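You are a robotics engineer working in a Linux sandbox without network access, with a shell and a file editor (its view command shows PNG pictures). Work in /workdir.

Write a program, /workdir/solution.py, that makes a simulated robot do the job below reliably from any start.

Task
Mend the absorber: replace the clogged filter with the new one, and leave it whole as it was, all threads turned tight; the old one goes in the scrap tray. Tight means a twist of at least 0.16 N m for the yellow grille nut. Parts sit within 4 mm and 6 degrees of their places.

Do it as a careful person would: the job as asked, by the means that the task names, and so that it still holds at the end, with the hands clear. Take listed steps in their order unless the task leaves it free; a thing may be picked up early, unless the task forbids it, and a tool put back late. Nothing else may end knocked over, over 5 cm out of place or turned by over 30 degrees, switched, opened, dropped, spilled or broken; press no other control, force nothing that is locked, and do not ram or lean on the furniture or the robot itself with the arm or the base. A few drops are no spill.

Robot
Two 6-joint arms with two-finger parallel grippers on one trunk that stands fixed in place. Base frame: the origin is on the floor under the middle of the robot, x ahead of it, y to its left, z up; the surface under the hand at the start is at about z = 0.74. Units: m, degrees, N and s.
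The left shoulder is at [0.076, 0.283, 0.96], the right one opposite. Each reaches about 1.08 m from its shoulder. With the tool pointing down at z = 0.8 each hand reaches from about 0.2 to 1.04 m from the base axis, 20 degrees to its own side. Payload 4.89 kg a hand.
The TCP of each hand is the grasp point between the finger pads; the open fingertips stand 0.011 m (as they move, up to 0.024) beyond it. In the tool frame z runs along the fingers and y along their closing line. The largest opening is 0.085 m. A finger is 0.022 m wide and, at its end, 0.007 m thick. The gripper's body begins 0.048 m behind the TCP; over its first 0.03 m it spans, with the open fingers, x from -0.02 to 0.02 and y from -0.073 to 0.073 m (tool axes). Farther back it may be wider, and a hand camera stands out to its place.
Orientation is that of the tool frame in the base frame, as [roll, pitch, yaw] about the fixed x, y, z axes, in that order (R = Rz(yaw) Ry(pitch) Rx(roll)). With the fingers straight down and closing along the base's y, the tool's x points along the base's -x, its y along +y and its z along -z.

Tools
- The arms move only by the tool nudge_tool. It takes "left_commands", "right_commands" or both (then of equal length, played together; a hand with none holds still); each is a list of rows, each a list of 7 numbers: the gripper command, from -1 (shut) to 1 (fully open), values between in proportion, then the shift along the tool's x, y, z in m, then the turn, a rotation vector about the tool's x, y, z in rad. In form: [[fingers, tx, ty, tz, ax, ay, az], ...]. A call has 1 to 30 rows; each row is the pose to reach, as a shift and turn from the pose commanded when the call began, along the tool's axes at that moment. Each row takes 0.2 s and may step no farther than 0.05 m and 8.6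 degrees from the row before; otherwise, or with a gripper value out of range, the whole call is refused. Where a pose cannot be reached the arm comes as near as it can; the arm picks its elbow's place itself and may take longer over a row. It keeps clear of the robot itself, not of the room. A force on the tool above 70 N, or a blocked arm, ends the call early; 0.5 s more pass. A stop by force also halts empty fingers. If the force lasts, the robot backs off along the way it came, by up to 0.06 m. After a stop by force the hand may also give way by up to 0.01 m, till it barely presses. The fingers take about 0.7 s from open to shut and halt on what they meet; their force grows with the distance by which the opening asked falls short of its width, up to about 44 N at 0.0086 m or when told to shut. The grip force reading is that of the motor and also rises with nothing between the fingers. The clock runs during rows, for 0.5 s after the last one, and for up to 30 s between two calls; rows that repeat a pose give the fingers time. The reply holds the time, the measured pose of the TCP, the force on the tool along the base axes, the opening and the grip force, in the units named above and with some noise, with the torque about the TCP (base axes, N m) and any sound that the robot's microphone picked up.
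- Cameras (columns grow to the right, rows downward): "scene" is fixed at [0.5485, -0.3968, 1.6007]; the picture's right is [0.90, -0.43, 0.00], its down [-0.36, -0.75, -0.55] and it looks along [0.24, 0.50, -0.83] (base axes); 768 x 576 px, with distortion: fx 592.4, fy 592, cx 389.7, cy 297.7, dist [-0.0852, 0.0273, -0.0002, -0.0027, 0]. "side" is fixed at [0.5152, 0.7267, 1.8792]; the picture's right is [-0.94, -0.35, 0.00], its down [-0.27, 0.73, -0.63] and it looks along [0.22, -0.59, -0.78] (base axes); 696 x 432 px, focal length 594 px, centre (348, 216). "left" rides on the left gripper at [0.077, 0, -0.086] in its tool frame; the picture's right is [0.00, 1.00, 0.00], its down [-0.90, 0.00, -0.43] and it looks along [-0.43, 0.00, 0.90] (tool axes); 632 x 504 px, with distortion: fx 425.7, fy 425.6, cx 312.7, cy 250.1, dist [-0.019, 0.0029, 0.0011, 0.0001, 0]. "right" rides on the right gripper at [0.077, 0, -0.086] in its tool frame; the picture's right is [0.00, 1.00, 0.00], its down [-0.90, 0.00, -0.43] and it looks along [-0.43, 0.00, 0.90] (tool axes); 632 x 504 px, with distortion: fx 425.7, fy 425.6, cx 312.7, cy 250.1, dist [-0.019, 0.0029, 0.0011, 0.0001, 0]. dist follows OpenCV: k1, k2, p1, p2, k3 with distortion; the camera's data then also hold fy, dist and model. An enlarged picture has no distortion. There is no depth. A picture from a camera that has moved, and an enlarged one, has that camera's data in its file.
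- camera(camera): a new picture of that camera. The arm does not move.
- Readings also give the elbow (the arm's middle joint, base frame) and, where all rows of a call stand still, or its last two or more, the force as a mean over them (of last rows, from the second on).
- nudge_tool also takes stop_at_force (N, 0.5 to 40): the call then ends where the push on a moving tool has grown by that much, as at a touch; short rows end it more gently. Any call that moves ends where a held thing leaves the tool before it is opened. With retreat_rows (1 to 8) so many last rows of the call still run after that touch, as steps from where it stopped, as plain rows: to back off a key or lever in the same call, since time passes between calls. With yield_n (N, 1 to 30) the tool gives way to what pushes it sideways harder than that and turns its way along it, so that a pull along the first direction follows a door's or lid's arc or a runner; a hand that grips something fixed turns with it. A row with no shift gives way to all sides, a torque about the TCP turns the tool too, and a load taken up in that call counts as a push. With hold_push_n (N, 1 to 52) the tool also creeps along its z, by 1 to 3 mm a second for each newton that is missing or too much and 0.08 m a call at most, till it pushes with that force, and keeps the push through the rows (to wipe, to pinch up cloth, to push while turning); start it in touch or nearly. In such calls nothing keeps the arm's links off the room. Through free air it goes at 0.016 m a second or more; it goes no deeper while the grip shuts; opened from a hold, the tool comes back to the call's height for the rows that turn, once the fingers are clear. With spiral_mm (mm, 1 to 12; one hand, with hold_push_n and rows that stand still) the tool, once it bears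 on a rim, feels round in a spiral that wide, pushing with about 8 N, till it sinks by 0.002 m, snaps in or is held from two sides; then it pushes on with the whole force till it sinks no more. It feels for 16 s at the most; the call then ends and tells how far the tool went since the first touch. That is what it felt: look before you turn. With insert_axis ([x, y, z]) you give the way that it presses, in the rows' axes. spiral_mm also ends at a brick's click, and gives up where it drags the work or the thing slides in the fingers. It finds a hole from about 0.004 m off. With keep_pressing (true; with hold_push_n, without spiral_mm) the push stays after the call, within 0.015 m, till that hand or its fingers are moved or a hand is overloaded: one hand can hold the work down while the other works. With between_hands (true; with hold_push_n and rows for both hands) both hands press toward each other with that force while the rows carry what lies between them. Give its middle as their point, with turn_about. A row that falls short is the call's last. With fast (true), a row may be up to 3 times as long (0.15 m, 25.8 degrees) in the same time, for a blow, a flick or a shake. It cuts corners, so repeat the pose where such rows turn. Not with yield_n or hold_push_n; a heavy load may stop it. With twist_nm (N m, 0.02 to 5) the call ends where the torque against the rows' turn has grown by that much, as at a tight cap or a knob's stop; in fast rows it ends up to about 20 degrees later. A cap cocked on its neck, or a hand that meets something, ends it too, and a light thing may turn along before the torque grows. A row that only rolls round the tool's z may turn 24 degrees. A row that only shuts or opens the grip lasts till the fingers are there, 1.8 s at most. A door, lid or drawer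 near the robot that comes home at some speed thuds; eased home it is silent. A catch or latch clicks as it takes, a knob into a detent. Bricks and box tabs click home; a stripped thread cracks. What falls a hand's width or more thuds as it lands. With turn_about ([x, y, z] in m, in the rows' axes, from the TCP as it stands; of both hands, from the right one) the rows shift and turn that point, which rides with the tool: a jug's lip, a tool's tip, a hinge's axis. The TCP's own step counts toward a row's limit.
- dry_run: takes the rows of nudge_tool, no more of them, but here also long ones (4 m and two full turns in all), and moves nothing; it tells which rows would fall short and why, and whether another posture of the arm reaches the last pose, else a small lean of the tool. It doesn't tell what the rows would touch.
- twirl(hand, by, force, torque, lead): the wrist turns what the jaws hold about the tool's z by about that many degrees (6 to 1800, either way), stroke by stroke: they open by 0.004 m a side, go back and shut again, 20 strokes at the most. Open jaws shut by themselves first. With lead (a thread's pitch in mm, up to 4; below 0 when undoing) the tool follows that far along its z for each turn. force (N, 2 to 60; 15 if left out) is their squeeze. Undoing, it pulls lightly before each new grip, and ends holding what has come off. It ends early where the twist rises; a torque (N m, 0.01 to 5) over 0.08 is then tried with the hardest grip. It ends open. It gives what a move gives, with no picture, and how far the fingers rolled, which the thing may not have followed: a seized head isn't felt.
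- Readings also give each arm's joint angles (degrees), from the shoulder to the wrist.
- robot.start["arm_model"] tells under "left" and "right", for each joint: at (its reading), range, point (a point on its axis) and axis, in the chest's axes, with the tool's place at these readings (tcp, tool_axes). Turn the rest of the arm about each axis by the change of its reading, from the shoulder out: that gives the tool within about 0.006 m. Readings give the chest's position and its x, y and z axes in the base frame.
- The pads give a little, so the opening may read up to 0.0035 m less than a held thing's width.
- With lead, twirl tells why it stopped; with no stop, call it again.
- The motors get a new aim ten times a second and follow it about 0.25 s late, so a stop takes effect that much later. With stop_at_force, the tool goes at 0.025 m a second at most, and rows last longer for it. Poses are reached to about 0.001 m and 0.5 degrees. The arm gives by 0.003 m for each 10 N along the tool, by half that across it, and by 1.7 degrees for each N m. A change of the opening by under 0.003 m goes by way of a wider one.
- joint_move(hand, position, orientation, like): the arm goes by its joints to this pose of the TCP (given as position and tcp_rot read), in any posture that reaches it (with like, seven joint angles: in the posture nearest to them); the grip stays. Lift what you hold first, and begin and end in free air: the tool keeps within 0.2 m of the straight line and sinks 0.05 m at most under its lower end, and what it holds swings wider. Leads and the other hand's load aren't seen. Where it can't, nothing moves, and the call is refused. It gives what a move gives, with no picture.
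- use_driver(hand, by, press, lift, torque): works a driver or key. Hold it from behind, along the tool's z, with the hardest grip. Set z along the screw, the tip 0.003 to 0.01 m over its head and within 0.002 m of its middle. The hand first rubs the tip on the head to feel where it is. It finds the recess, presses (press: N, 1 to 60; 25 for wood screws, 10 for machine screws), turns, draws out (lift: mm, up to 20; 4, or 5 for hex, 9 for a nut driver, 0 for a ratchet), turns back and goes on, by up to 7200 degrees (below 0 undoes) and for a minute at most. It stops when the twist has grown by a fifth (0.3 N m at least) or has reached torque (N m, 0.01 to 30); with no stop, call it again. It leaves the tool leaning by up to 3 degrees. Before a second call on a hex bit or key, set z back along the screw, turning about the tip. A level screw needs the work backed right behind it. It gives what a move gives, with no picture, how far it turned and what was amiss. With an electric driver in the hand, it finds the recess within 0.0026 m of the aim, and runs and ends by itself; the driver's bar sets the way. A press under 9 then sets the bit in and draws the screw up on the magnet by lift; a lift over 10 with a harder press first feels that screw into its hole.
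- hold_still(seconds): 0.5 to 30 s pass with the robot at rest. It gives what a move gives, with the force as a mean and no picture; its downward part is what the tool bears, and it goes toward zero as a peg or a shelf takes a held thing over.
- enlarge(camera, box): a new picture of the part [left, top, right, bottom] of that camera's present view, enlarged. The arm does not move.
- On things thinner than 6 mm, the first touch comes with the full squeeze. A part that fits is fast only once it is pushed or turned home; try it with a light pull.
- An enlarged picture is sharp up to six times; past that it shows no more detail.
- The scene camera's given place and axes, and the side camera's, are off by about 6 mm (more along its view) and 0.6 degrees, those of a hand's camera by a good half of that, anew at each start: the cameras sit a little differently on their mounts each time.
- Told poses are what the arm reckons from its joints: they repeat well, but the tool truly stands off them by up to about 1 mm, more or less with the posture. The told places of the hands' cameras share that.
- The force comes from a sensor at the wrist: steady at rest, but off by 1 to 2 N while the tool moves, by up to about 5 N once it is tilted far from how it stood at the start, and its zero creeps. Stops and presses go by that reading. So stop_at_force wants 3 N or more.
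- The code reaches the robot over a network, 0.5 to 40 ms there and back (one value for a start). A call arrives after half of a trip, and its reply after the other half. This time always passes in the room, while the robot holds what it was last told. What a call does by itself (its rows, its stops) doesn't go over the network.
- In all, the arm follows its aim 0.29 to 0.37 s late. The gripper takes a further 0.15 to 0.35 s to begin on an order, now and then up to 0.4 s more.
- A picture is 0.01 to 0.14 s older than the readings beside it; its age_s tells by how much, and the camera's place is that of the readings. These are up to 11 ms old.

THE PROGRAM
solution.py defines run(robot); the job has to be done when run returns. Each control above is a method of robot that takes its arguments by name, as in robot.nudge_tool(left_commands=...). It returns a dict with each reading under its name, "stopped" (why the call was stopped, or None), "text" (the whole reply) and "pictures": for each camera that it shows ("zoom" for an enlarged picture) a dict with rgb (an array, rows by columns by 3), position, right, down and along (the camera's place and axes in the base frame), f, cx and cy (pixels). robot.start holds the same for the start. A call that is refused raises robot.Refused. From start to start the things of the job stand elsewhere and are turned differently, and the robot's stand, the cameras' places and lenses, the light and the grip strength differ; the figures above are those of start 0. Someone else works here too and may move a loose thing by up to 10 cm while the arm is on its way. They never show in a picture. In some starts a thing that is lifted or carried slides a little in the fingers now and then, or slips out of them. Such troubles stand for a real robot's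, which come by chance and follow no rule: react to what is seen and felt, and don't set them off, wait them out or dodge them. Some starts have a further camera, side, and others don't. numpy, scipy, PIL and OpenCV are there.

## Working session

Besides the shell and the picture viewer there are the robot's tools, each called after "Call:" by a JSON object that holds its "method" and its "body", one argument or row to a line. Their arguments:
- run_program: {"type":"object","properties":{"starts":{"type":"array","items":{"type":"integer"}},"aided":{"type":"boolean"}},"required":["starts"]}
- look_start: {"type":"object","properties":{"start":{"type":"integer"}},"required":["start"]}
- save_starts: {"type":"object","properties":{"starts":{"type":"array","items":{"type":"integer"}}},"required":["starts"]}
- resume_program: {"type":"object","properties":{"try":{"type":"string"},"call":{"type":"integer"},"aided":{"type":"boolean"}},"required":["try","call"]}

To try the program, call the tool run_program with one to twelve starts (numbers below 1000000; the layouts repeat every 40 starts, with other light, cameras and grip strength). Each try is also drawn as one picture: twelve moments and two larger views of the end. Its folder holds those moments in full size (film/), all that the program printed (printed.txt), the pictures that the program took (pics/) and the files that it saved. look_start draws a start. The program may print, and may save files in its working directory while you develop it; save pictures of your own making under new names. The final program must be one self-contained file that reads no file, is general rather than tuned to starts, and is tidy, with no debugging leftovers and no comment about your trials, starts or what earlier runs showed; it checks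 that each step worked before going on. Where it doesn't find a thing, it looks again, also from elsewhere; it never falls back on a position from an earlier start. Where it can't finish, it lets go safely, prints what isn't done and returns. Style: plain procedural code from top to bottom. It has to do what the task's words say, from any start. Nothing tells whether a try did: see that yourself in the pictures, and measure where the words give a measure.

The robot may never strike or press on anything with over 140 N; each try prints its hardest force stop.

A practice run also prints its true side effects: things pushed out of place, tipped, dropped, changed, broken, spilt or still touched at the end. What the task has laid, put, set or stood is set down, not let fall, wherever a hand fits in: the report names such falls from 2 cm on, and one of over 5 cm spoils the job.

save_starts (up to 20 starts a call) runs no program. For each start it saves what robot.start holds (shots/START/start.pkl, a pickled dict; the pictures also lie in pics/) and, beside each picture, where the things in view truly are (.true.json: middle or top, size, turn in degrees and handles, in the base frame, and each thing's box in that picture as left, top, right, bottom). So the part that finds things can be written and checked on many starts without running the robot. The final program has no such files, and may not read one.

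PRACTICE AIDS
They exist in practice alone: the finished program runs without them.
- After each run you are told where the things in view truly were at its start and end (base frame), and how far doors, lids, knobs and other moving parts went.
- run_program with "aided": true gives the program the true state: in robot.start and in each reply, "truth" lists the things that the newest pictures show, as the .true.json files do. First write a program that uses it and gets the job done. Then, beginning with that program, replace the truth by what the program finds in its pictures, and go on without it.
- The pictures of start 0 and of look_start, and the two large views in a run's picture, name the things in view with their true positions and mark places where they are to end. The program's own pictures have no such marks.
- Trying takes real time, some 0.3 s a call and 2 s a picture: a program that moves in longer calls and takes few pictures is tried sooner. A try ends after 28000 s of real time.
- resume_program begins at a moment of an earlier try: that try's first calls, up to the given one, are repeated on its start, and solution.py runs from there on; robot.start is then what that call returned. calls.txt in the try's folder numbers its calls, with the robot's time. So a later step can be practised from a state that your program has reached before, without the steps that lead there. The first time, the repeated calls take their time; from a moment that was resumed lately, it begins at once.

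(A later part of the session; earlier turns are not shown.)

```bash
cd /workdir && wc -l src/*.py && cat src/a_geom.py src/b_vision.py
```

```text
   94 src/a_geom.py
  233 src/b_vision.py
  149 src/c_arm.py
  133 src/d_find.py
   59 src/dev_shim.py
  142 src/e_plan.py
  350 src/f_hands.py
 1160 total
"""Replace the clogged filter of the fume absorber and put the absorber together again.

Poses are 4 x 4 matrices in the base frame. Every part has its origin in the middle of its top
face, z up; a filter's bar runs along its x, the grille's handle along its y. Parts are found by
fitting their edges to the hand cameras' pictures, and every grip, landing and thread is felt.
"""
from itertools import product

import cv2
import numpy as np
from scipy.optimize import least_squares
from scipy.spatial.transform import Rotation

inv = np.linalg.inv

# Sizes in m. Heights count from the top of the housing.
MAT = -0.075
TRAY_FLOOR = MAT + 0.004
POCKET_FLOOR = -0.037
STUD_TOP = 0.0112
STUD_SPAN = 0.073
PLATE = 0.004
FILTER_HEIGHT = 0.018
NUT_HEIGHT = 0.016
HANDLE_HEIGHT = 0.016
PITCH = 0.001
HOUSING_ABOVE_TABLE = 0.087
TABLE = 0.74

TIGHT = 0.29  # N m, well above the 0.16 that is asked and below what the fingers can hold

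S = {}  # what the program knows about the robot and the parts


class Trouble(Exception):
    """A step did not work out; the message says what was seen or felt."""


# ---------------------------------------------------------------- poses

def frame(x=0.0, y=0.0, z=0.0, yaw=0.0):
    c, s = np.cos(np.radians(yaw)), np.sin(np.radians(yaw))
    return np.array([[c, -s, 0, x], [s, c, 0, y], [0, 0, 1, z], [0, 0, 0, 1.0]])


def motion(shift=(0, 0, 0), turn=(0, 0, 0)):
    """A shift and a turn (rotation vector, degrees) as a matrix."""
    pose = frame(*shift)
    pose[:3, :3] = Rotation.from_rotvec(np.array(turn, float), degrees=True).as_matrix()
    return pose


DOWN = motion(turn=(0, 180, 0))


def carry(pose, points):
    return np.asarray(points) @ pose[:3, :3].T + pose[:3, 3]


def raised(pose, height):
    return frame(z=height) @ pose


def turned(pose, turn, pivot):
    """The pose turned about a point by a rotation vector in base axes."""
    return motion(pivot, turn) @ frame(*-np.asarray(pivot)) @ pose


def wrap(angle, period=360.0):
    return (angle + period / 2) % period - period / 2


def lean_and_yaw(pose):
    """Split an orientation into a yaw and, after it, a lean about a level axis (degrees)."""
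    up = pose[:3, 2]
    axis = np.cross([0, 0, 1], up)
    sine = np.linalg.norm(axis)
    lean = axis / max(sine, 1e-9) * np.degrees(np.arctan2(sine, up[2]))
    flat = motion(turn=-lean) @ pose
    return lean, np.degrees(np.arctan2(flat[1, 0], flat[0, 0]))


def yaw_of(pose):
    return lean_and_yaw(pose)[1]


def tilt_of(pose):
    return np.degrees(np.arccos(np.clip(pose[2, 2], -1, 1)))


def gap(a, b):
    """The level distance between two poses."""
    return np.linalg.norm(a[:2, 3] - b[:2, 3])


# ---------------------------------------------------------------- what the parts look like

def rim(x, y, half_x, half_y, sign, wall, hole=False, step=0.003):
    """Samples along a rectangular edge, one row each: point, the way its wall faces, sign, wall.

    sign is 1 where the solid side is the higher one in the part's colour channel. Where the camera
    sees the wall, the edge is taken at that depth under the top, or left out if wall is nan.
    """
    rows = []
    for nx, ny, out, half in ((1, 0, half_x, half_y), (-1, 0, half_x, half_y),
                              (0, 1, half_y, half_x), (0, -1, half_y, half_x)):
        count = max(1, round(2 * half / step) - 1)
        for t in (np.arange(count) - (count - 1) / 2) * step:
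            way = -1 if hole else 1
            rows.append([x + nx * out + abs(ny) * t, y + ny * out + abs(nx) * t, 0,
                         way * nx, way * ny, 0, sign, wall])
    return np.array(rows)


def ring(radius, sign, wall, count, hole=False):
    """Samples along a round edge, in the form that rim gives."""
    angle = np.arange(count) * 2 * np.pi / count
    out = np.stack([np.cos(angle), np.sin(angle), 0 * angle], 1)
    return np.hstack([radius * out, -out if hole else out, np.tile([sign, wall], (count, 1))])


def filter_edges(half, outer_sign, outer_wall, inner_sign, inner_wall):
    cells = [rim(0, y, 0.0521, 0.0232, inner_sign, inner_wall, hole=True) for y in (-0.0289, 0.0289)]
    return np.vstack([rim(0, 0, half, half, outer_sign, outer_wall, step=0.002)] + cells)


def grille_edges():
    slots = [rim(x, 0.012 * k, 0.02, 0.0035, 1, np.nan, hole=True, step=0.005)
             for x in (-0.031, 0.031) for k in range(-4, 5)]
    return np.vstack([rim(0, 0, 0.063, 0.085, 1, PLATE)] + slots)


NUT = dict(channel="yellow", period=0, height=NUT_HEIGHT, half=(0.014, 0.014),
           edges=np.vstack([ring(0.0139, 1, 0, 40), ring(0.0139, 1, 0.0105, 40), ring(0.003, 1, 0, 20, hole=True)]))
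FILTER = dict(period=180, height=FILTER_HEIGHT, half=(0.055, 0.055))
SHAPES = {
    "left nut": NUT,
    "right nut": NUT,
    "grille": dict(channel="blue", period=180, height=PLATE, half=(0.063, 0.085), edges=grille_edges()),
    "dust filter": dict(FILTER, channel="white", edges=filter_edges(0.0555, 1, 0, 1, 0)),
    "clogged filter": dict(FILTER, channel="brown", edges=filter_edges(0.0554, 1, FILTER_HEIGHT, -1, 0.011)),
    "new filter": dict(FILTER, channel="black", edges=filter_edges(0.055, -1, FILTER_HEIGHT, 1, 0)),
    "tray": dict(channel="red", period=180, height=0.022, half=(0.075, 0.08), hollow=0.067,
                 edges=rim(0, 0, 0.075, 0.08, 1, 0.02)),
    "housing": dict(channel="white", period=180, height=-MAT, half=(0.068, 0.088), hollow=0.05,
                    edges=rim(0, 0, 0.0597, 0.0597, 1, 0, hole=True, step=0.002)),
    "stud": dict(channel="steel", period=0, half=(0.003, 0.003), edges=ring(0.002, 1, 0, 24)),
}


def channel(view, name):
    """A picture of one quality, scaled so that the edges of the parts are steps of 0.1 to 1."""
    if name not in view:
        r, g, b = np.moveaxis(cv2.GaussianBlur(view["rgb"].astype(np.float32), (0, 0), 0.8), 2, 0)
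        total = r + g + b + 60
        view["white"] = 1.5 * total / np.percentile(total, 90)
        view["steel"] = r / (np.percentile(r, 90) + 1)
        view["black"] = 0.7 * np.log(total - 20)
        view["blue"] = 3 * (b - r) / total
        view["brown"] = 3 * (np.minimum(r, g) - b) / total
        view["yellow"] = np.maximum(np.minimum(r, g) - b, 0) / 150
        view["red"] = 2 * (r - g) / total
    return view[name]


# ---------------------------------------------------------------- cameras

def eye_of(picture):
    eye = frame(*picture["position"])
    eye[:3, :3] = Rotation.from_matrix(np.array([picture[k] for k in ("right", "down", "along")]).T).as_matrix()
    return eye


def true_eye(view):
    return view["eye"] @ S["mount"].get(view["camera"], np.eye(4))


def project(view, points):
    local = carry(inv(true_eye(view)), points)
    depth = np.maximum(local[..., 2], 1e-3)
    x, y = np.clip(local[..., 0] / depth, -1.5, 1.5), np.clip(local[..., 1] / depth, -1.5, 1.5)
    k1, k2, p1, p2, k3 = view.get("dist", np.zeros(5))
    r2 = x * x + y * y
    scale = 1 + r2 * (k1 + r2 * (k2 + r2 * k3))
    u = x * scale + 2 * p1 * x * y + p2 * (r2 + 2 * x * x)
    v = y * scale + 2 * p2 * x * y + p1 * (r2 + 2 * y * y)
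    return np.stack([view["f"] * u + view["cx"], view.get("fy", view["f"]) * v + view["cy"]], -1)


def sample(image, pixels, border=cv2.BORDER_REPLICATE):
    pixels = pixels.astype(np.float32)
    return cv2.remap(image, pixels[..., 0], pixels[..., 1], cv2.INTER_LINEAR, borderMode=border)


def fingertip(opening):
    """How far the fingertips stand beyond the TCP at this opening."""
    return np.interp(opening, [0, 0.015, 0.03, 0.043, 0.06, 0.085], [0.0232, 0.0231, 0.0226, 0.0214, 0.0185, 0.011])


def hide(view, corners, margin=3):
    """Mark what lies behind a convex body as hidden."""
    outline = cv2.convexHull(project(view, corners).round().astype(np.int32))
    cv2.fillConvexPoly(view["clear"], outline, 0)
    cv2.polylines(view["clear"], [outline], True, 0, 2 * margin)


def make_view(picture, camera, opening=None):
    """A picture with its camera's pose and a mask of the pixels that the fingers leave clear."""
    view = dict(picture, camera=camera, eye=eye_of(picture))
    view["clear"] = np.pad(np.ones(np.array(picture["rgb"].shape[:2]) - 6, np.float32), 3)
    if opening is not None:
        view["tool"] = view["eye"] @ inv(S["eye in tool"][camera])
        half, tip = opening / 2, fingertip(opening)
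        links = [(0.011, [(half, tip), (half + 0.008, tip), (half, tip - 0.04), (half + 0.008, tip - 0.04)]),
                 (0.012, [(half + 0.004, tip - 0.007), (half + 0.014, tip - 0.007),
                          (half + 0.002, tip - 0.06), (half + 0.018, tip - 0.06)]),
                 (0.016, [(half + 0.002, tip - 0.036), (half + 0.032, tip - 0.036),
                          (0.002 + half / 3, -0.065), (0.07, -0.05)])]
        for side in (-1, 1):
            for width, outline in links:
                corners = [(x, side * y, z) for x in (-width, width) for y, z in outline]
                hide(view, carry(view["tool"], corners), 3 if camera in S["mount"] else 16)
    return view


# ---------------------------------------------------------------- fitting edges

def visible_edges(view, shape, pose):
    """The edge samples in view: their points on the part, their pixels and their falling normals."""
    edges = SHAPES[shape]["edges"]
    facing = ((carry(inv(pose), true_eye(view)[:3, 3]) - edges[:, :3]) * edges[:, 3:6]).sum(1) > 0
    points = edges[:, :3] - np.where(facing, edges[:, 7], 0)[:, None] * [0, 0, 1]
    used = ~np.isnan(points[:, 2])
    points, edges = points[used], edges[used]
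    pixels = project(view, carry(pose, points))
    along = project(view, carry(pose, points + 1e-4 * np.cross(edges[:, 3:6], [0, 0, 1]))) - pixels
    normals = np.stack([along[:, 1], -along[:, 0]], 1) * edges[:, 6:7]
    normals /= np.linalg.norm(normals, axis=1, keepdims=True) + 1e-12
    seen = sample(view["clear"], pixels[None], cv2.BORDER_CONSTANT)[0] > 0.99
    return points[seen], pixels[seen], normals[seen]


def match_edges(view, shape, pose, reach):
    """Seek each edge sample within so many pixels: points, pixels found, normals, weights."""
    points, pixels, normals = visible_edges(view, shape, pose)
    if len(points) == 0:
        return points, pixels, normals, np.zeros(0)
    steps = np.arange(-reach - 1.0, reach + 1.01, 0.5)
    line = pixels[:, None] + steps[None, :, None] * normals[:, None]
    image = channel(view, SHAPES[shape]["channel"])
    profile = np.mean([sample(image, line + k * normals[:, None, ::-1] * [1, -1]) for k in (-2, 0, 2)], 0)
    fall = (profile[:, :-2] - profile[:, 2:]) * (sample(view["clear"], line[:, 1:-1]) > 0.99)
    steps = steps[1:-1]
    peaks = (fall[:, 1:-1] >= fall[:, :-2]) & (fall[:, 1:-1] > fall[:, 2:])
    merit = peaks * fall[:, 1:-1] / (1 + (steps[1:-1] / reach) ** 2)
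    rows, best = np.arange(len(points)), merit.argmax(1) + 1
    before, top, after = fall[rows, best - 1], fall[rows, best], fall[rows, best + 1]
    offset = steps[best] + 0.5 * np.clip(0.5 * (before - after) / np.minimum(before - 2 * top + after, -1e-9), -1, 1)
    weights = np.clip((top - 0.008) / 0.025, 0, 1) * (merit.max(1) > 0)
    return points, pixels + offset[:, None] * normals, normals, weights


def misfit(view, pose, match):
    points, found, normals, weights = match
    return ((project(view, carry(pose, points)) - found) * normals).sum(1) * weights


def agreement(view, shape, pose):
    """The share of the edge samples in view that lie on an edge, and the share that is in view."""
    slack = 0.9 + 0.0003 * view["f"] / np.linalg.norm(pose[:3, 3] - view["eye"][:3, 3])
    match = match_edges(view, shape, pose, slack + 2)
    good = (match[3] > 0.2) & (np.abs(misfit(view, pose, match)) < slack * match[3])
    return good.sum() / max(len(good), 1), len(good) / len(SHAPES[shape]["edges"])


FLAT = (30, 30, 0, 0, 0, 30)  # how far a pose may give, in mm and degrees along the part's axes
LOOSE = (30, 30, 10, 10, 10, 30)


def nudged(pose, change):
    return pose @ motion(change[:3] * 1e-3, change[3:])


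def fit(view, shape, pose, give=FLAT, reaches=(7, 4, 2.5)):
    """Draw a part's pose onto the edges in a picture."""
    give = np.array(give, float)
    change = np.zeros(6)
    for reach in reaches:
        match = match_edges(view, shape, nudged(pose, change * give), reach)
        change = least_squares(lambda c: np.concatenate([misfit(view, nudged(pose, c * give), match), c]),
                               change, loss="cauchy", f_scale=reach / 4, x_scale=0.03, max_nfev=25).x
    return nudged(pose, change * give)


def search(view, shape, around, radius, yaws=None, count=3):
    """The likeliest level poses of a part at the height of a pose, within a radius of it."""
    cell = max(0.0015 if SHAPES[shape]["period"] else 0.001, radius / 200)
    size = int(np.hypot(*SHAPES[shape]["half"]) / cell) + 2
    ticks = np.arange(-int(radius / cell) - size, int(radius / cell) + size + 1) * cell
    plane = np.stack(np.broadcast_arrays(ticks[:, None], ticks[None, :], 0.0), -1) + around[:3, 3]
    pixels = project(view, plane)
    image = cv2.GaussianBlur(sample(channel(view, SHAPES[shape]["channel"]), pixels), (0, 0), 0.8)
    clear = cv2.erode(sample(view["clear"], pixels, cv2.BORDER_CONSTANT), np.ones((3, 3))) > 0.99
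    slopes = np.array(np.gradient(image))
    slopes *= clear / (np.hypot(*slopes) + 0.04)
    edges = SHAPES[shape]["edges"]
    if yaws is None:
        yaws = np.arange(0, max(SHAPES[shape]["period"], 1), 2.0)
    best, best_yaw = np.full(image.shape, -np.inf, np.float32), np.zeros(image.shape)
    for yaw in yaws:
        turn = frame(yaw=yaw)
        rows, columns = (carry(turn, edges[:, :3])[:, :2] / cell).round().astype(int).T + size
        score = 0
        for slope, fall in zip(slopes, (carry(turn, edges[:, 3:6])[:, :2] * edges[:, 6:7]).T):
            kernel = np.zeros((2 * size + 1,) * 2, np.float32)
            np.add.at(kernel, (rows, columns), -fall)
            score = score + cv2.filter2D(slope, -1, kernel, borderType=cv2.BORDER_CONSTANT)
        best_yaw[score > best] = yaw
        best = np.maximum(best, score)
    best[np.hypot(ticks[:, None], ticks[None, :]) > radius] = -np.inf
    poses = []
    while len(poses) < count and best.max() > 0:
        row, column = np.unravel_index(best.argmax(), best.shape)
        poses.append(frame(*plane[row, column], best_yaw[row, column]))
        best[max(row - 4, 0):row + 5, max(column - 4, 0):column + 5] = -np.inf
    return poses
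```

```bash
cd /workdir && cat src/c_arm.py src/d_find.py
```

```text
# ---------------------------------------------------------------- moving the arms

SIDE = {"left": 1, "right": -1}
OPEN = 0.085
ROLL_LIMIT = 150  # degrees either way that the last joint is used for
CRUISE = 0.07  # the TCP's height over the housing at which a held part clears everything


def order(control, **arguments):
    reply = getattr(S["robot"], control)(**arguments)
    S["readings"].update(reply)
    return reply


def hand_pose(hand):
    """The TCP's pose, with z pointing back up the tool and the camera on the side of -x."""
    pose = frame(*S["readings"][hand + "_position"])
    pose[:3, :3] = Rotation.from_euler("xyz", S["readings"][hand + "_tcp_rot"], degrees=True).as_matrix()
    return pose @ DOWN


def opening(hand):
    return S["readings"][hand + "_grip_width"]


def posture(hand, poses):
    """For one pose or many: the heading of the arm's plane, and how much farther the arm could stretch."""
    up = poses[..., :3, 2]
    wrist = poses[..., :3, 3] + 0.242 * up - S["shoulder"][hand]
    x, y = wrist[..., 0], wrist[..., 1]
    heading = np.arctan2(y, x) + SIDE[hand] * np.arcsin(0.134 / np.maximum(np.hypot(x, y), 0.134))
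    across = np.stack([-np.sin(heading), np.cos(heading), 0 * heading], -1)
    link = np.cross(across, up)
    span = wrist - 0.1 * link / np.linalg.norm(link, axis=-1, keepdims=True)
    span -= across * (span * across).sum(-1, keepdims=True)
    return np.degrees(heading), 0.817 - np.linalg.norm(span, axis=-1)


def wrist_yaw(hand, pose):
    """The pose's yaw, counted so that the last joint stays inside its range."""
    heading = posture(hand, pose)[0]
    return heading + wrap(yaw_of(pose) - heading)


def within_reach(hand, pose, spare=0.006):
    """The pose, drawn in toward the shoulder as far as the arm needs."""
    for _ in range(3):
        way = S["shoulder"][hand][:2] - pose[:2, 3]
        pose = frame(*way / np.linalg.norm(way) * max(spare - posture(hand, pose)[1], 0)) @ pose
    return pose


def play(hand, rows, **stops):
    """Play shifts and turns along the tool's axes; tells why they were stopped, if they were."""
    fingers = 2 * S["fingers"][hand] / OPEN - 1
    return order("nudge_tool", **{hand + "_commands": [[fingers, *map(float, row)] for row in rows]}, **stops)["stopped"]


def set_fingers(hand, width):
    S["fingers"][hand] = width
    play(hand, np.zeros((3, 6)))


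def press(hand, depth=0.0):
    """Push along the tool by so much and stand still; gives the mean force on it."""
    play(hand, [(0, 0, depth, 0, 0, 0)] * 3)
    return np.array(S["readings"].get(hand + "_mean force", S["readings"][hand + "_ft_force"]))


def roll(hand, angle, **stops):
    """Roll about the tool's axis, clockwise as seen from above for a positive angle."""
    count = int(abs(angle) / 23) + 1
    return play(hand, [(0, 0, 0, 0, 0, np.radians(angle) * k / count) for k in range(1, count + 1)], **stops)


def line(hand, start, goal, pace):
    """Poses from start to goal, no more than pace apart."""
    ends = []
    for pose in (start, goal):
        yaw = wrist_yaw(hand, pose)
        lean = Rotation.from_matrix((frame(yaw=-yaw) @ pose)[:3, :3]).as_rotvec(degrees=True)
        ends.append(np.array([*pose[:3, 3], yaw, *lean]))
    change = ends[1] - ends[0]
    count = int(max(np.linalg.norm(change[:3]) / pace, (abs(change[3]) + np.linalg.norm(change[4:])) / 8)) + 1
    return [frame(*p[:4]) @ motion(turn=p[4:]) for p in np.linspace(*ends, count + 1)[1:]]


def follow(hand, poses, **stops):
    for first in range(0, len(poses), 22):
        start = inv(hand_pose(hand) @ DOWN)
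        steps = [start @ pose @ DOWN for pose in poses[first:first + 22]]
        stopped = play(hand, [(*s[:3, 3], *Rotation.from_matrix(s[:3, :3]).as_rotvec()) for s in steps], **stops)
        if stopped:
            return stopped
    return None


def move(hand, goal, pace=0.02):
    stopped = follow(hand, line(hand, hand_pose(hand), goal, pace) + [goal])
    if stopped:
        raise Trouble(f"the {hand} hand was stopped: {stopped}")


def feel(hand, goal, force=4, pace=0.002):
    """Go slowly toward a pose; tells whether something was touched on the way."""
    return bool(follow(hand, line(hand, hand_pose(hand), goal, pace), stop_at_force=force))


def fly(hand, goal):
    """Go up, across and down to a pose."""
    start = hand_pose(hand)
    safe = S["level"] + (CRUISE if S["held"].get(hand) else CRUISE + 0.02)
    first, last = (raised(pose, max(safe - pose[2, 3], 0)) for pose in (start, goal))
    if gap(start, goal) < 0.01 and abs(wrist_yaw(hand, start) - wrist_yaw(hand, goal)) < 10:
        return move(hand, goal)
    poses = []
    for a, b in ((start, first), (first, last), (last, goal)):
        if not np.allclose(a, b):
            poses += line(hand, a, b, 0.03 if S["held"].get(hand) else 0.04) + [b]
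    stopped = follow(hand, [within_reach(hand, pose) for pose in poses[:-1]] + [goal])
    if stopped:
        raise Trouble(f"the {hand} hand was stopped: {stopped}")


def rest(hand):
    """Take a hand back to its own side, high over the table."""
    goal = frame(*S["shoulder"][hand] + (0.44, 0.03 * SIDE[hand], 0.09))
    if gap(hand_pose(hand), goal) > 0.02:
        fly(hand, goal)


def travel(hand, goal):
    """Take a hand to a pose, with the other one out of its way."""
    rest("right" if hand == "left" else "left")
    fly(hand, goal)


def picture(hand):
    return make_view(order("camera", camera=hand)["pictures"][hand], hand, opening(hand))


def look(hand, at, height, yaw=0.0):
    """A picture from an empty hand, taken about so high over a pose."""
    S["fingers"][hand] = OPEN
    z = max(at[2, 3] + height, S["level"] + CRUISE + 0.02)
    travel(hand, within_reach(hand, frame(*at[:2, 3], z, yaw), 0.015))
    return picture(hand)


# ---------------------------------------------------------------- finding things

def resting_heights(name):
    """The heights at which a part's top can come to lie level, the one it had last first."""
    floors = [MAT] if name == "housing" else [MAT, 0, -HOUSING_ABOVE_TABLE]
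    heights = [S["level"] + floor + SHAPES[name]["height"] for floor in floors]
    if name in S["parts"]:
        last = S["parts"][name][2, 3]
        heights = [last] + [height for height in heights if abs(height - last) > 0.003]
    return heights


def merit(view, name, pose):
    """How well a picture bears out that the part is there: 0 not at all, 1 fully."""
    share, in_view = agreement(view, name, pose)
    return share * min(1, in_view / 0.6)


def recognise(view, name, around, radius, give=FLAT):
    """The pose of a part that a picture shows within a radius of a pose, or None."""
    best, best_merit = None, 0.5
    for height in resting_heights(name):
        for guess in search(view, name, frame(*around[:2, 3], height), radius):
            pose = fit(view, name, guess, give)
            if merit(view, name, pose) > best_merit:
                best, best_merit = pose, merit(view, name, pose)
        if best_merit > 0.7:
            break
    return best


def sweep():
    """Pictures from high up that, between them, cover the table within the arms' reach."""
    for x in (0.72, 0.45, 0.9):
        for y in (0.15, -0.25, 0.5):
            below = frame(x, y, S["level"] + MAT)
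            yield look("left" if y > 0 else "right", below, 0.4), frame(x=0.1) @ below


def remember(name, pose):
    """Note a part's pose; of the turns that look alike, the one nearest to its last is taken."""
    if not SHAPES[name]["period"]:
        pose = pose @ frame(yaw=-yaw_of(pose))
    elif pose[:3, 0] @ S["parts"].get(name, frame())[:3, 0] < 0:
        pose = pose @ frame(yaw=180)
    S["parts"][name] = pose
    return pose


def viewpoints(name, hand):
    """Pictures in which to seek a part, each with where and how far: its last place, then all round."""
    last = S["parts"][name]
    yield look(hand, last, 0.12), last, 0.12
    for height, yaw in ((0.28, 0), (0.2, 90), (0.2, -90)):
        yield look(hand, last, height, yaw), last, 0.25
    for view, around in sweep():
        yield view, around, 0.4


def locate(name, hand=None):
    """Find a part with a hand's camera and note its pose."""
    if hand is None:
        spare = {side: posture(side, frame(*S["parts"][name][:3, 3]))[1] for side in SIDE}
        hand = "left" if spare["left"] > min(-0.04, spare["right"]) else "right"
    for view, around, radius in viewpoints(name, hand):
        pose = recognise(view, name, around, radius)
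        if pose is not None:
            return remember(name, pose)
    raise Trouble(f"the {name} is not to be seen")


def solve_mount(hand, views, give):
    """Fit the error of a camera's mount, and with it the grille's pose, to pictures of the grille."""
    matches = []
    for view in views:
        pose = recognise(view, "grille", S["parts"]["grille"], 0.03, LOOSE)
        if pose is not None:
            matches.append((view, match_edges(view, "grille", pose, 2.5)))
    if not matches:
        raise Trouble(f"the {hand} camera does not show the grille")

    def misfits(change):
        S["mount"][hand] = nudged(np.eye(4), change[:6] * (3.5, 3.5, 5, 0.35, 0.35, 0.35))
        grille = nudged(S["parts"]["grille"], change[6:] * give)
        return np.concatenate([0.15 * misfit(view, grille, match) for view, match in matches] + [change])

    change = least_squares(misfits, np.zeros(12), x_scale=0.1).x
    misfits(change)
    return nudged(S["parts"]["grille"], change[6:] * give)


def calibrate(hand):
    """Picture the grille with the hand turned three ways, which shows how the camera really sits."""
    grille = S["parts"]["grille"]
    heading = posture(hand, grille)[0]
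    return [look(hand, grille, height, heading + yaw) for yaw, height in ((0, 0.2), (0, 0.1), (-90, 0.1), (90, 0.1))]


def touch_handle():
    """Feel the height of the grille's handle with shut fingers; gives the height of the housing."""
    top = raised(S["parts"]["grille"], HANDLE_HEIGHT + fingertip(0))
    top = frame(*top[:3, 3], posture("left", top)[0])
    S["fingers"]["left"] = 0
    travel("left", raised(top, 0.015))
    set_fingers("left", 0)
    touched = feel("left", raised(top, -0.012))
    press("left", 0.0005)
    height = hand_pose("left")[2, 3] - fingertip(0) - HANDLE_HEIGHT - PLATE
    move("left", raised(top, 0.04))
    if not touched:
        raise Trouble("the grille's handle is not where the pictures show it")
    return height


def find_absorber():
    for view, around in sweep():
        pose = recognise(view, "grille", around, 0.4, LOOSE)
        if pose is not None:
            pose = recognise(look("left", pose, 0.2), "grille", pose, 0.05, LOOSE)
        if pose is not None:
            break
    else:
        raise Trouble("the absorber is not to be seen")
    remember("grille", frame(*pose[:3, 3], yaw_of(pose)))
    views = calibrate("left")
    S["parts"]["grille"] = solve_mount("left", views, (30, 30, 30, 0, 0, 30))
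    S["level"] = touch_handle()
    S["parts"]["grille"][2, 3] = S["level"] + PLATE
    S["parts"]["grille"] = solve_mount("left", views, (30, 30, 0, 0, 0, 30))
    solve_mount("right", calibrate("right"), (1, 1, 0.5, 0, 0, 0.3))
    S["parts"]["housing"] = raised(S["parts"]["grille"], -PLATE)
```

```bash
cd /workdir && cat src/e_plan.py src/dev_shim.py
```

```text
# ---------------------------------------------------------------- choosing places and grips

# Where parts are best kept while they are out, relative to the housing; the mat decides if they can.
PARKING = {"left nut": (-0.13, 0.04), "right nut": (-0.13, -0.04), "grille": (0.035, 0.28),
           "dust filter": (-0.11, 0.35), "new filter": (-0.1, 0.0), "clogged filter": (-0.1, 0.0)}
SEATS = {"left nut": (0, STUD_SPAN, PLATE + NUT_HEIGHT), "right nut": (0, -STUD_SPAN, PLATE + NUT_HEIGHT),
         "grille": (0, 0, PLATE), "dust filter": (0, 0, POCKET_FLOOR + 2 * FILTER_HEIGHT),
         "new filter": (0, 0, POCKET_FLOOR + FILTER_HEIGHT), "clogged filter": (0, 0, POCKET_FLOOR + FILTER_HEIGHT)}
CELL = 0.002
ROOM = 0.018  # how much wider than a part the fingers open to go round it


def seat(name):
    """Where a part sits in the whole absorber."""
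    return S["parts"]["housing"] @ frame(*SEATS[name])


def footprint(points, name, pose, margin):
    return (np.abs(carry(inv(pose), points)[..., :2]) < np.add(SHAPES[name]["half"], margin)).all(-1)


def map_mat(views):
    """Note which cells of the surface round the housing look like bare mat."""
    x, y = np.meshgrid(np.arange(-0.3, 0.3, CELL), np.arange(-0.5, 0.5, CELL), indexing="ij")
    S["cells"] = carry(S["parts"]["housing"], np.stack([x, y, 0 * x + MAT], -1))
    S["bare"] = np.zeros(x.shape, bool)
    for view in views:
        pixels = project(view, S["cells"])
        bare = sample(view["clear"], pixels, cv2.BORDER_CONSTANT) > 0.99
        near = bare & (np.abs(x) < 0.16) & (np.abs(y) < 0.4)
        for quality, tolerance in (("blue", 0.1), ("black", 0.5)):
            values = sample(channel(view, quality), pixels)
            bare &= np.abs(values - np.median(values[near])) < tolerance
        S["bare"] |= bare
    for name in ("tray", "new filter"):
        S["bare"] |= footprint(S["cells"], name, S["parts"][name], 0.008)


def free_spots(name):
    """The poses in which a part can lie on the mat with room round it."""
    free = S["bare"].copy()
    for other, pose in S["parts"].items():
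        if other != name:
            free &= ~footprint(S["cells"], other, pose, 0.002)
    x, y = np.meshgrid(*[np.arange(-65, 66) * CELL] * 2, indexing="ij")
    spots = []
    for yaw in np.arange(0, 180, 30) + yaw_of(S["parts"]["housing"]):
        outline = footprint(np.stack([x, y, 0 * x], -1), name, frame(yaw=yaw - yaw_of(S["parts"]["housing"])),
                            0.02 if "nut" in name else 0.009)
        misses = cv2.filter2D((~free).astype(np.float32), -1, outline.astype(np.float32))
        for cell in S["cells"][::6, ::6][misses[::6, ::6] < 0.5]:
            spots += [frame(*cell[:2], S["level"] + MAT + SHAPES[name]["height"], yaw + flip) for flip in (0, 180)]
    return np.array(spots).reshape(-1, 4, 4)


def destinations(name, place):
    """The poses that a part may take at a place, and what each costs."""
    if place == "mat":
        poses = free_spots(name)
        above = frame(z=0.06) @ poses
        poses = poses[np.maximum(posture("left", above)[1], posture("right", above)[1]) > 0.01]
        if name != "clogged filter":
            poses = poses[posture(fitter(name), frame(z=0.06) @ poses)[1] > 0.005]
        wish = carry(S["parts"]["housing"], (*PARKING[name], 0))
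        costs = 20 * np.linalg.norm(poses[:, :2, 3] - wish[:2], axis=1)
    elif place == "tray":
        floor = raised(S["parts"]["tray"], TRAY_FLOOR - MAT + FILTER_HEIGHT - SHAPES["tray"]["height"])
        poses, costs = np.array([floor @ frame(yaw=yaw) for yaw in (0, 90, 180, 270)]), np.zeros(4)
    elif "nut" in name:
        poses, costs = np.array([seat(name) @ frame(yaw=yaw) for yaw in range(0, 360, 30)]), np.zeros(12)
    else:
        poses, costs = np.array([seat(name), seat(name) @ frame(yaw=180)]), np.array([0, 2.0])
    return poses, costs + (1 - poses[:, :3, 0] @ S["parts"][name][:3, 0]) * (0.1 if "nut" in name else 1)


def fitter(name):
    """The hand that fits a part: the left one, unless the right one reaches its seat better."""
    spare = {hand: posture(hand, raised(seat(name), 0.03))[1] for hand in SIDE}
    return "left" if spare["left"] > min(0.006, spare["right"]) else "right"


def grips(name):
    """The ways to hold a part: the hand's pose on it, the width between the fingers, and a cost."""
    if "nut" in name:
        lines = [(frame(yaw=yaw), 0.028, 0.013, (0,), 0) for yaw in range(0, 180, 30)]
    elif name == "grille":
        lines = [(frame(z=HANDLE_HEIGHT, yaw=90), 0.0128, 0.013, (0, -0.012, 0.012), 0)]
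    else:
        lines = [(frame(), 0.012, 0.0095, (0, -0.015, 0.015, -0.03, 0.03), 0)]
        lines += [(frame(yaw=yaw) @ frame(y=0.0535), 0.003, 0.0095, (-0.03, 0.03), 6) for yaw in (0, 90, 180, 270)]
    ways = []
    for middle, width, depth, offsets, cost in lines:
        for flip, offset, lean in product((0, 180), offsets, range(-35, 36, 5)):
            tips = middle @ frame(yaw=flip) @ frame(x=offset, z=0.011 * abs(np.sin(np.radians(lean))) - depth)
            ways.append(dict(pose=tips @ motion(turn=(0, lean, 0)) @ frame(z=fingertip(width)), width=width,
                             lean=abs(lean), cost=cost + 50 * abs(offset) + 0.15 * abs(lean)))
    return ways


def hand_corners(width):
    """Corners of the fingers, the gripper, its camera and the wrist, in the hand's frame."""
    half = (width + ROOM) / 2
    pairs = [(0.011, half + 0.008, -0.023), (0.016, half + 0.03, 0.015), (0.02, 0.073, 0.048), (0.02, 0.03, 0.048),
             (0.045, 0.045, 0.1), (0.06, 0.06, 0.17)]
    corners = [(a * x, b * y, z) for x, y, z in pairs for a in (-1, 1) for b in (-1, 1)]
    return np.array(corners + [(x, y, z) for x, z in ((-0.06, 0.06), (-0.1, 0.07)) for y in (-0.025, 0, 0.025)])


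def feasible(hand, poses, name, width):
    """Which of these poses the hand reaches, with room to lift, and without meeting another thing."""
    heading, spare = posture(hand, frame(z=0.005 if "nut" in name else 0.035) @ poses)
    rolls = wrap(np.degrees(np.arctan2(-poses[:, 0, 1], poses[:, 1, 1])) - heading)
    good = (spare > 0.001) & (np.abs(rolls) < ROLL_LIMIT)
    corners = np.einsum("nij,kj->nki", poses[good, :3, :3], hand_corners(width)) + poses[good, None, :3, 3]
    hit = np.zeros(corners.shape[:2], bool)
    for other, pose in S["parts"].items():
        if other != name:
            local = carry(inv(pose), corners)
            inside = np.abs(local[..., :2]).max(-1) < SHAPES[other].get("hollow", 0)
            hit |= footprint(corners, other, pose, 0.004) & ~inside & (local[..., 2] < 0.0015)
    good[good] = ~hit.any(1)
    return good, 0.2 * (rolls / 90) ** 2 + 150 * np.maximum(0.008 - spare, 0)


def plan(name, place):
    """The easiest way to take a part from where it lies to a place: hand, grip and pose, or None."""
    poses, costs = destinations(name, place)
    lean_limit = 35 if place != "housing" else 0 if "nut" in name else 15
    best, least = None, np.inf
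    for grip in sorted(grips(name), key=lambda grip: grip["cost"]):
        for hand in SIDE:
            if grip["lean"] > lean_limit or not len(poses) or grip["cost"] + costs.min() >= least:
                continue
            good, strain = feasible(hand, (S["parts"][name] @ grip["pose"])[None], name, grip["width"])
            if good[0]:
                good, strains = feasible(hand, poses @ grip["pose"], name, grip["width"])
                total = np.where(good, grip["cost"] + strain[0] + strains + costs + 0.5 * (hand == "right"), np.inf)
                if total.min() < least:
                    best, least = (hand, grip, poses[total.argmin()]), total.min()
    return best


# ================================================================ dev shim
import pickle as _pk, time as _time, traceback as _tb
np.set_printoptions(precision=4, suppress=True, linewidth=200)
_LOG = open('log.txt', 'w')
_N = [0]
_TR = {}
def log(*a): print(*a, file=_LOG, flush=True)
def P(T):
    if T is None: return 'None'
    l, y = lean_and_yaw(T); return '[%.4f %.4f %.4f] yaw %.1f lean %.1f %.1f' % (*T[:3, 3], y, *l[:2])
_order = order
_TN = {'grille': 'blue grille', 'dust filter': 'white dust filter', 'left nut': 'yellow grille nut', 'right nut': 'yellow grille nut', 'tray': 'scrap tray', 'housing': 'absorber housing'}
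def truth_of(name):
    return [t for t in _TR.get('now', []) if t['name'] == _TN.get(name, name)]
def tstr(name):
    return ' '.join('T%s yaw %s tilt %s' % (t.get('centre', t.get('top')), t.get('yaw'), t.get('tilt')) for t in truth_of(name))
def order(control, **kw):
    r = _order(control, **kw); _N[0] += 1
    if 'truth' in r: _TR['now'] = r['truth']
    if control == 'nudge_tool':
        h = 'left' if 'left_commands' in kw else 'right'; rows = kw[h + '_commands']
        log('   %d t%.0f %s n%d %s F%s Tz%s w%.4f q6 %.0f %s %s' % (_N[0], r['time_s'], h[0], len(rows), P(hand_pose(h)), r.get(h + '_mean force', r[h + '_ft_force']), r[h + '_torque'][2], r[h + '_grip_width'], r[h + '_joint angles'][6], {k: v for k, v in kw.items() if 'commands' not in k} or '', ('STOP ' + r['stopped'][:110]) if r['stopped'] else ''))
        for l in r['text'].split('\n'):
            if not l.startswith(('left_', 'right_', 'chest', 'time_s', 'stopped')) and 'joints allow' not in l and l.strip(): log('      |', l[:200])
    return r
_picture = picture
_VIEWS = []
def picture(hand):
    v = _picture(hand); v['n'] = _N[0]
    log('   %d picture %s' % (_N[0], hand))
    _VIEWS.append(dict(n=_N[0], hand=hand, opening=opening(hand), mount=dict(S['mount']), level=S['level'], truth=_TR.get('now'), held=dict(S['held']), parts={k: p.copy() for k, p in S['parts'].items()}, pose=hand_pose(hand)))
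    return v
_recognise = recognise
def recognise(view, name, around, radius, *a, **k):
    t = _time.time(); p = _recognise(view, name, around, radius, *a, **k)
    log('  recognise', name, 'r', radius, P(p), '' if p is None else np.round(agreement(view, name, p), 2), tstr(name), '%.1fs' % (_time.time() - t))
    return p
def _wrap(name, show=lambda r: r):
    f = globals()[name]
    def g(*a, **k):
        log('>', name, *[P(x) if isinstance(x, np.ndarray) and x.shape == (4, 4) else x for x in a if isinstance(x, (str, float, int, np.ndarray))])
        try: r = f(*a, **k)
        except Trouble as e:
            log('!', name, e); raise
        if r is not None: log('<', name, P(r) if isinstance(r, np.ndarray) and r.shape == (4, 4) else show(r))
        return r
    globals()[name] = g
for _n in ('solve_mount', 'touch_handle', 'locate', 'pick', 'put', 'bring', 'unscrew', 'screw_on', 'in_hand', 'find_stud', 'tighten', 'set_aside'):
    if _n in globals(): _wrap(_n)
_run = run
def run(robot):
    t = _time.time()
    try: _run(robot)
    except Exception: log(_tb.format_exc()); raise
    finally:
        _pk.dump(dict(views=_VIEWS, mount=S.get('mount'), eye=S.get('eye in tool'), level=S.get('level'), parts=S.get('parts'), bare=S.get('bare')), open('state.pkl', 'wb'))
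        log('real', _time.time() - t, 'calls', _N[0])
```

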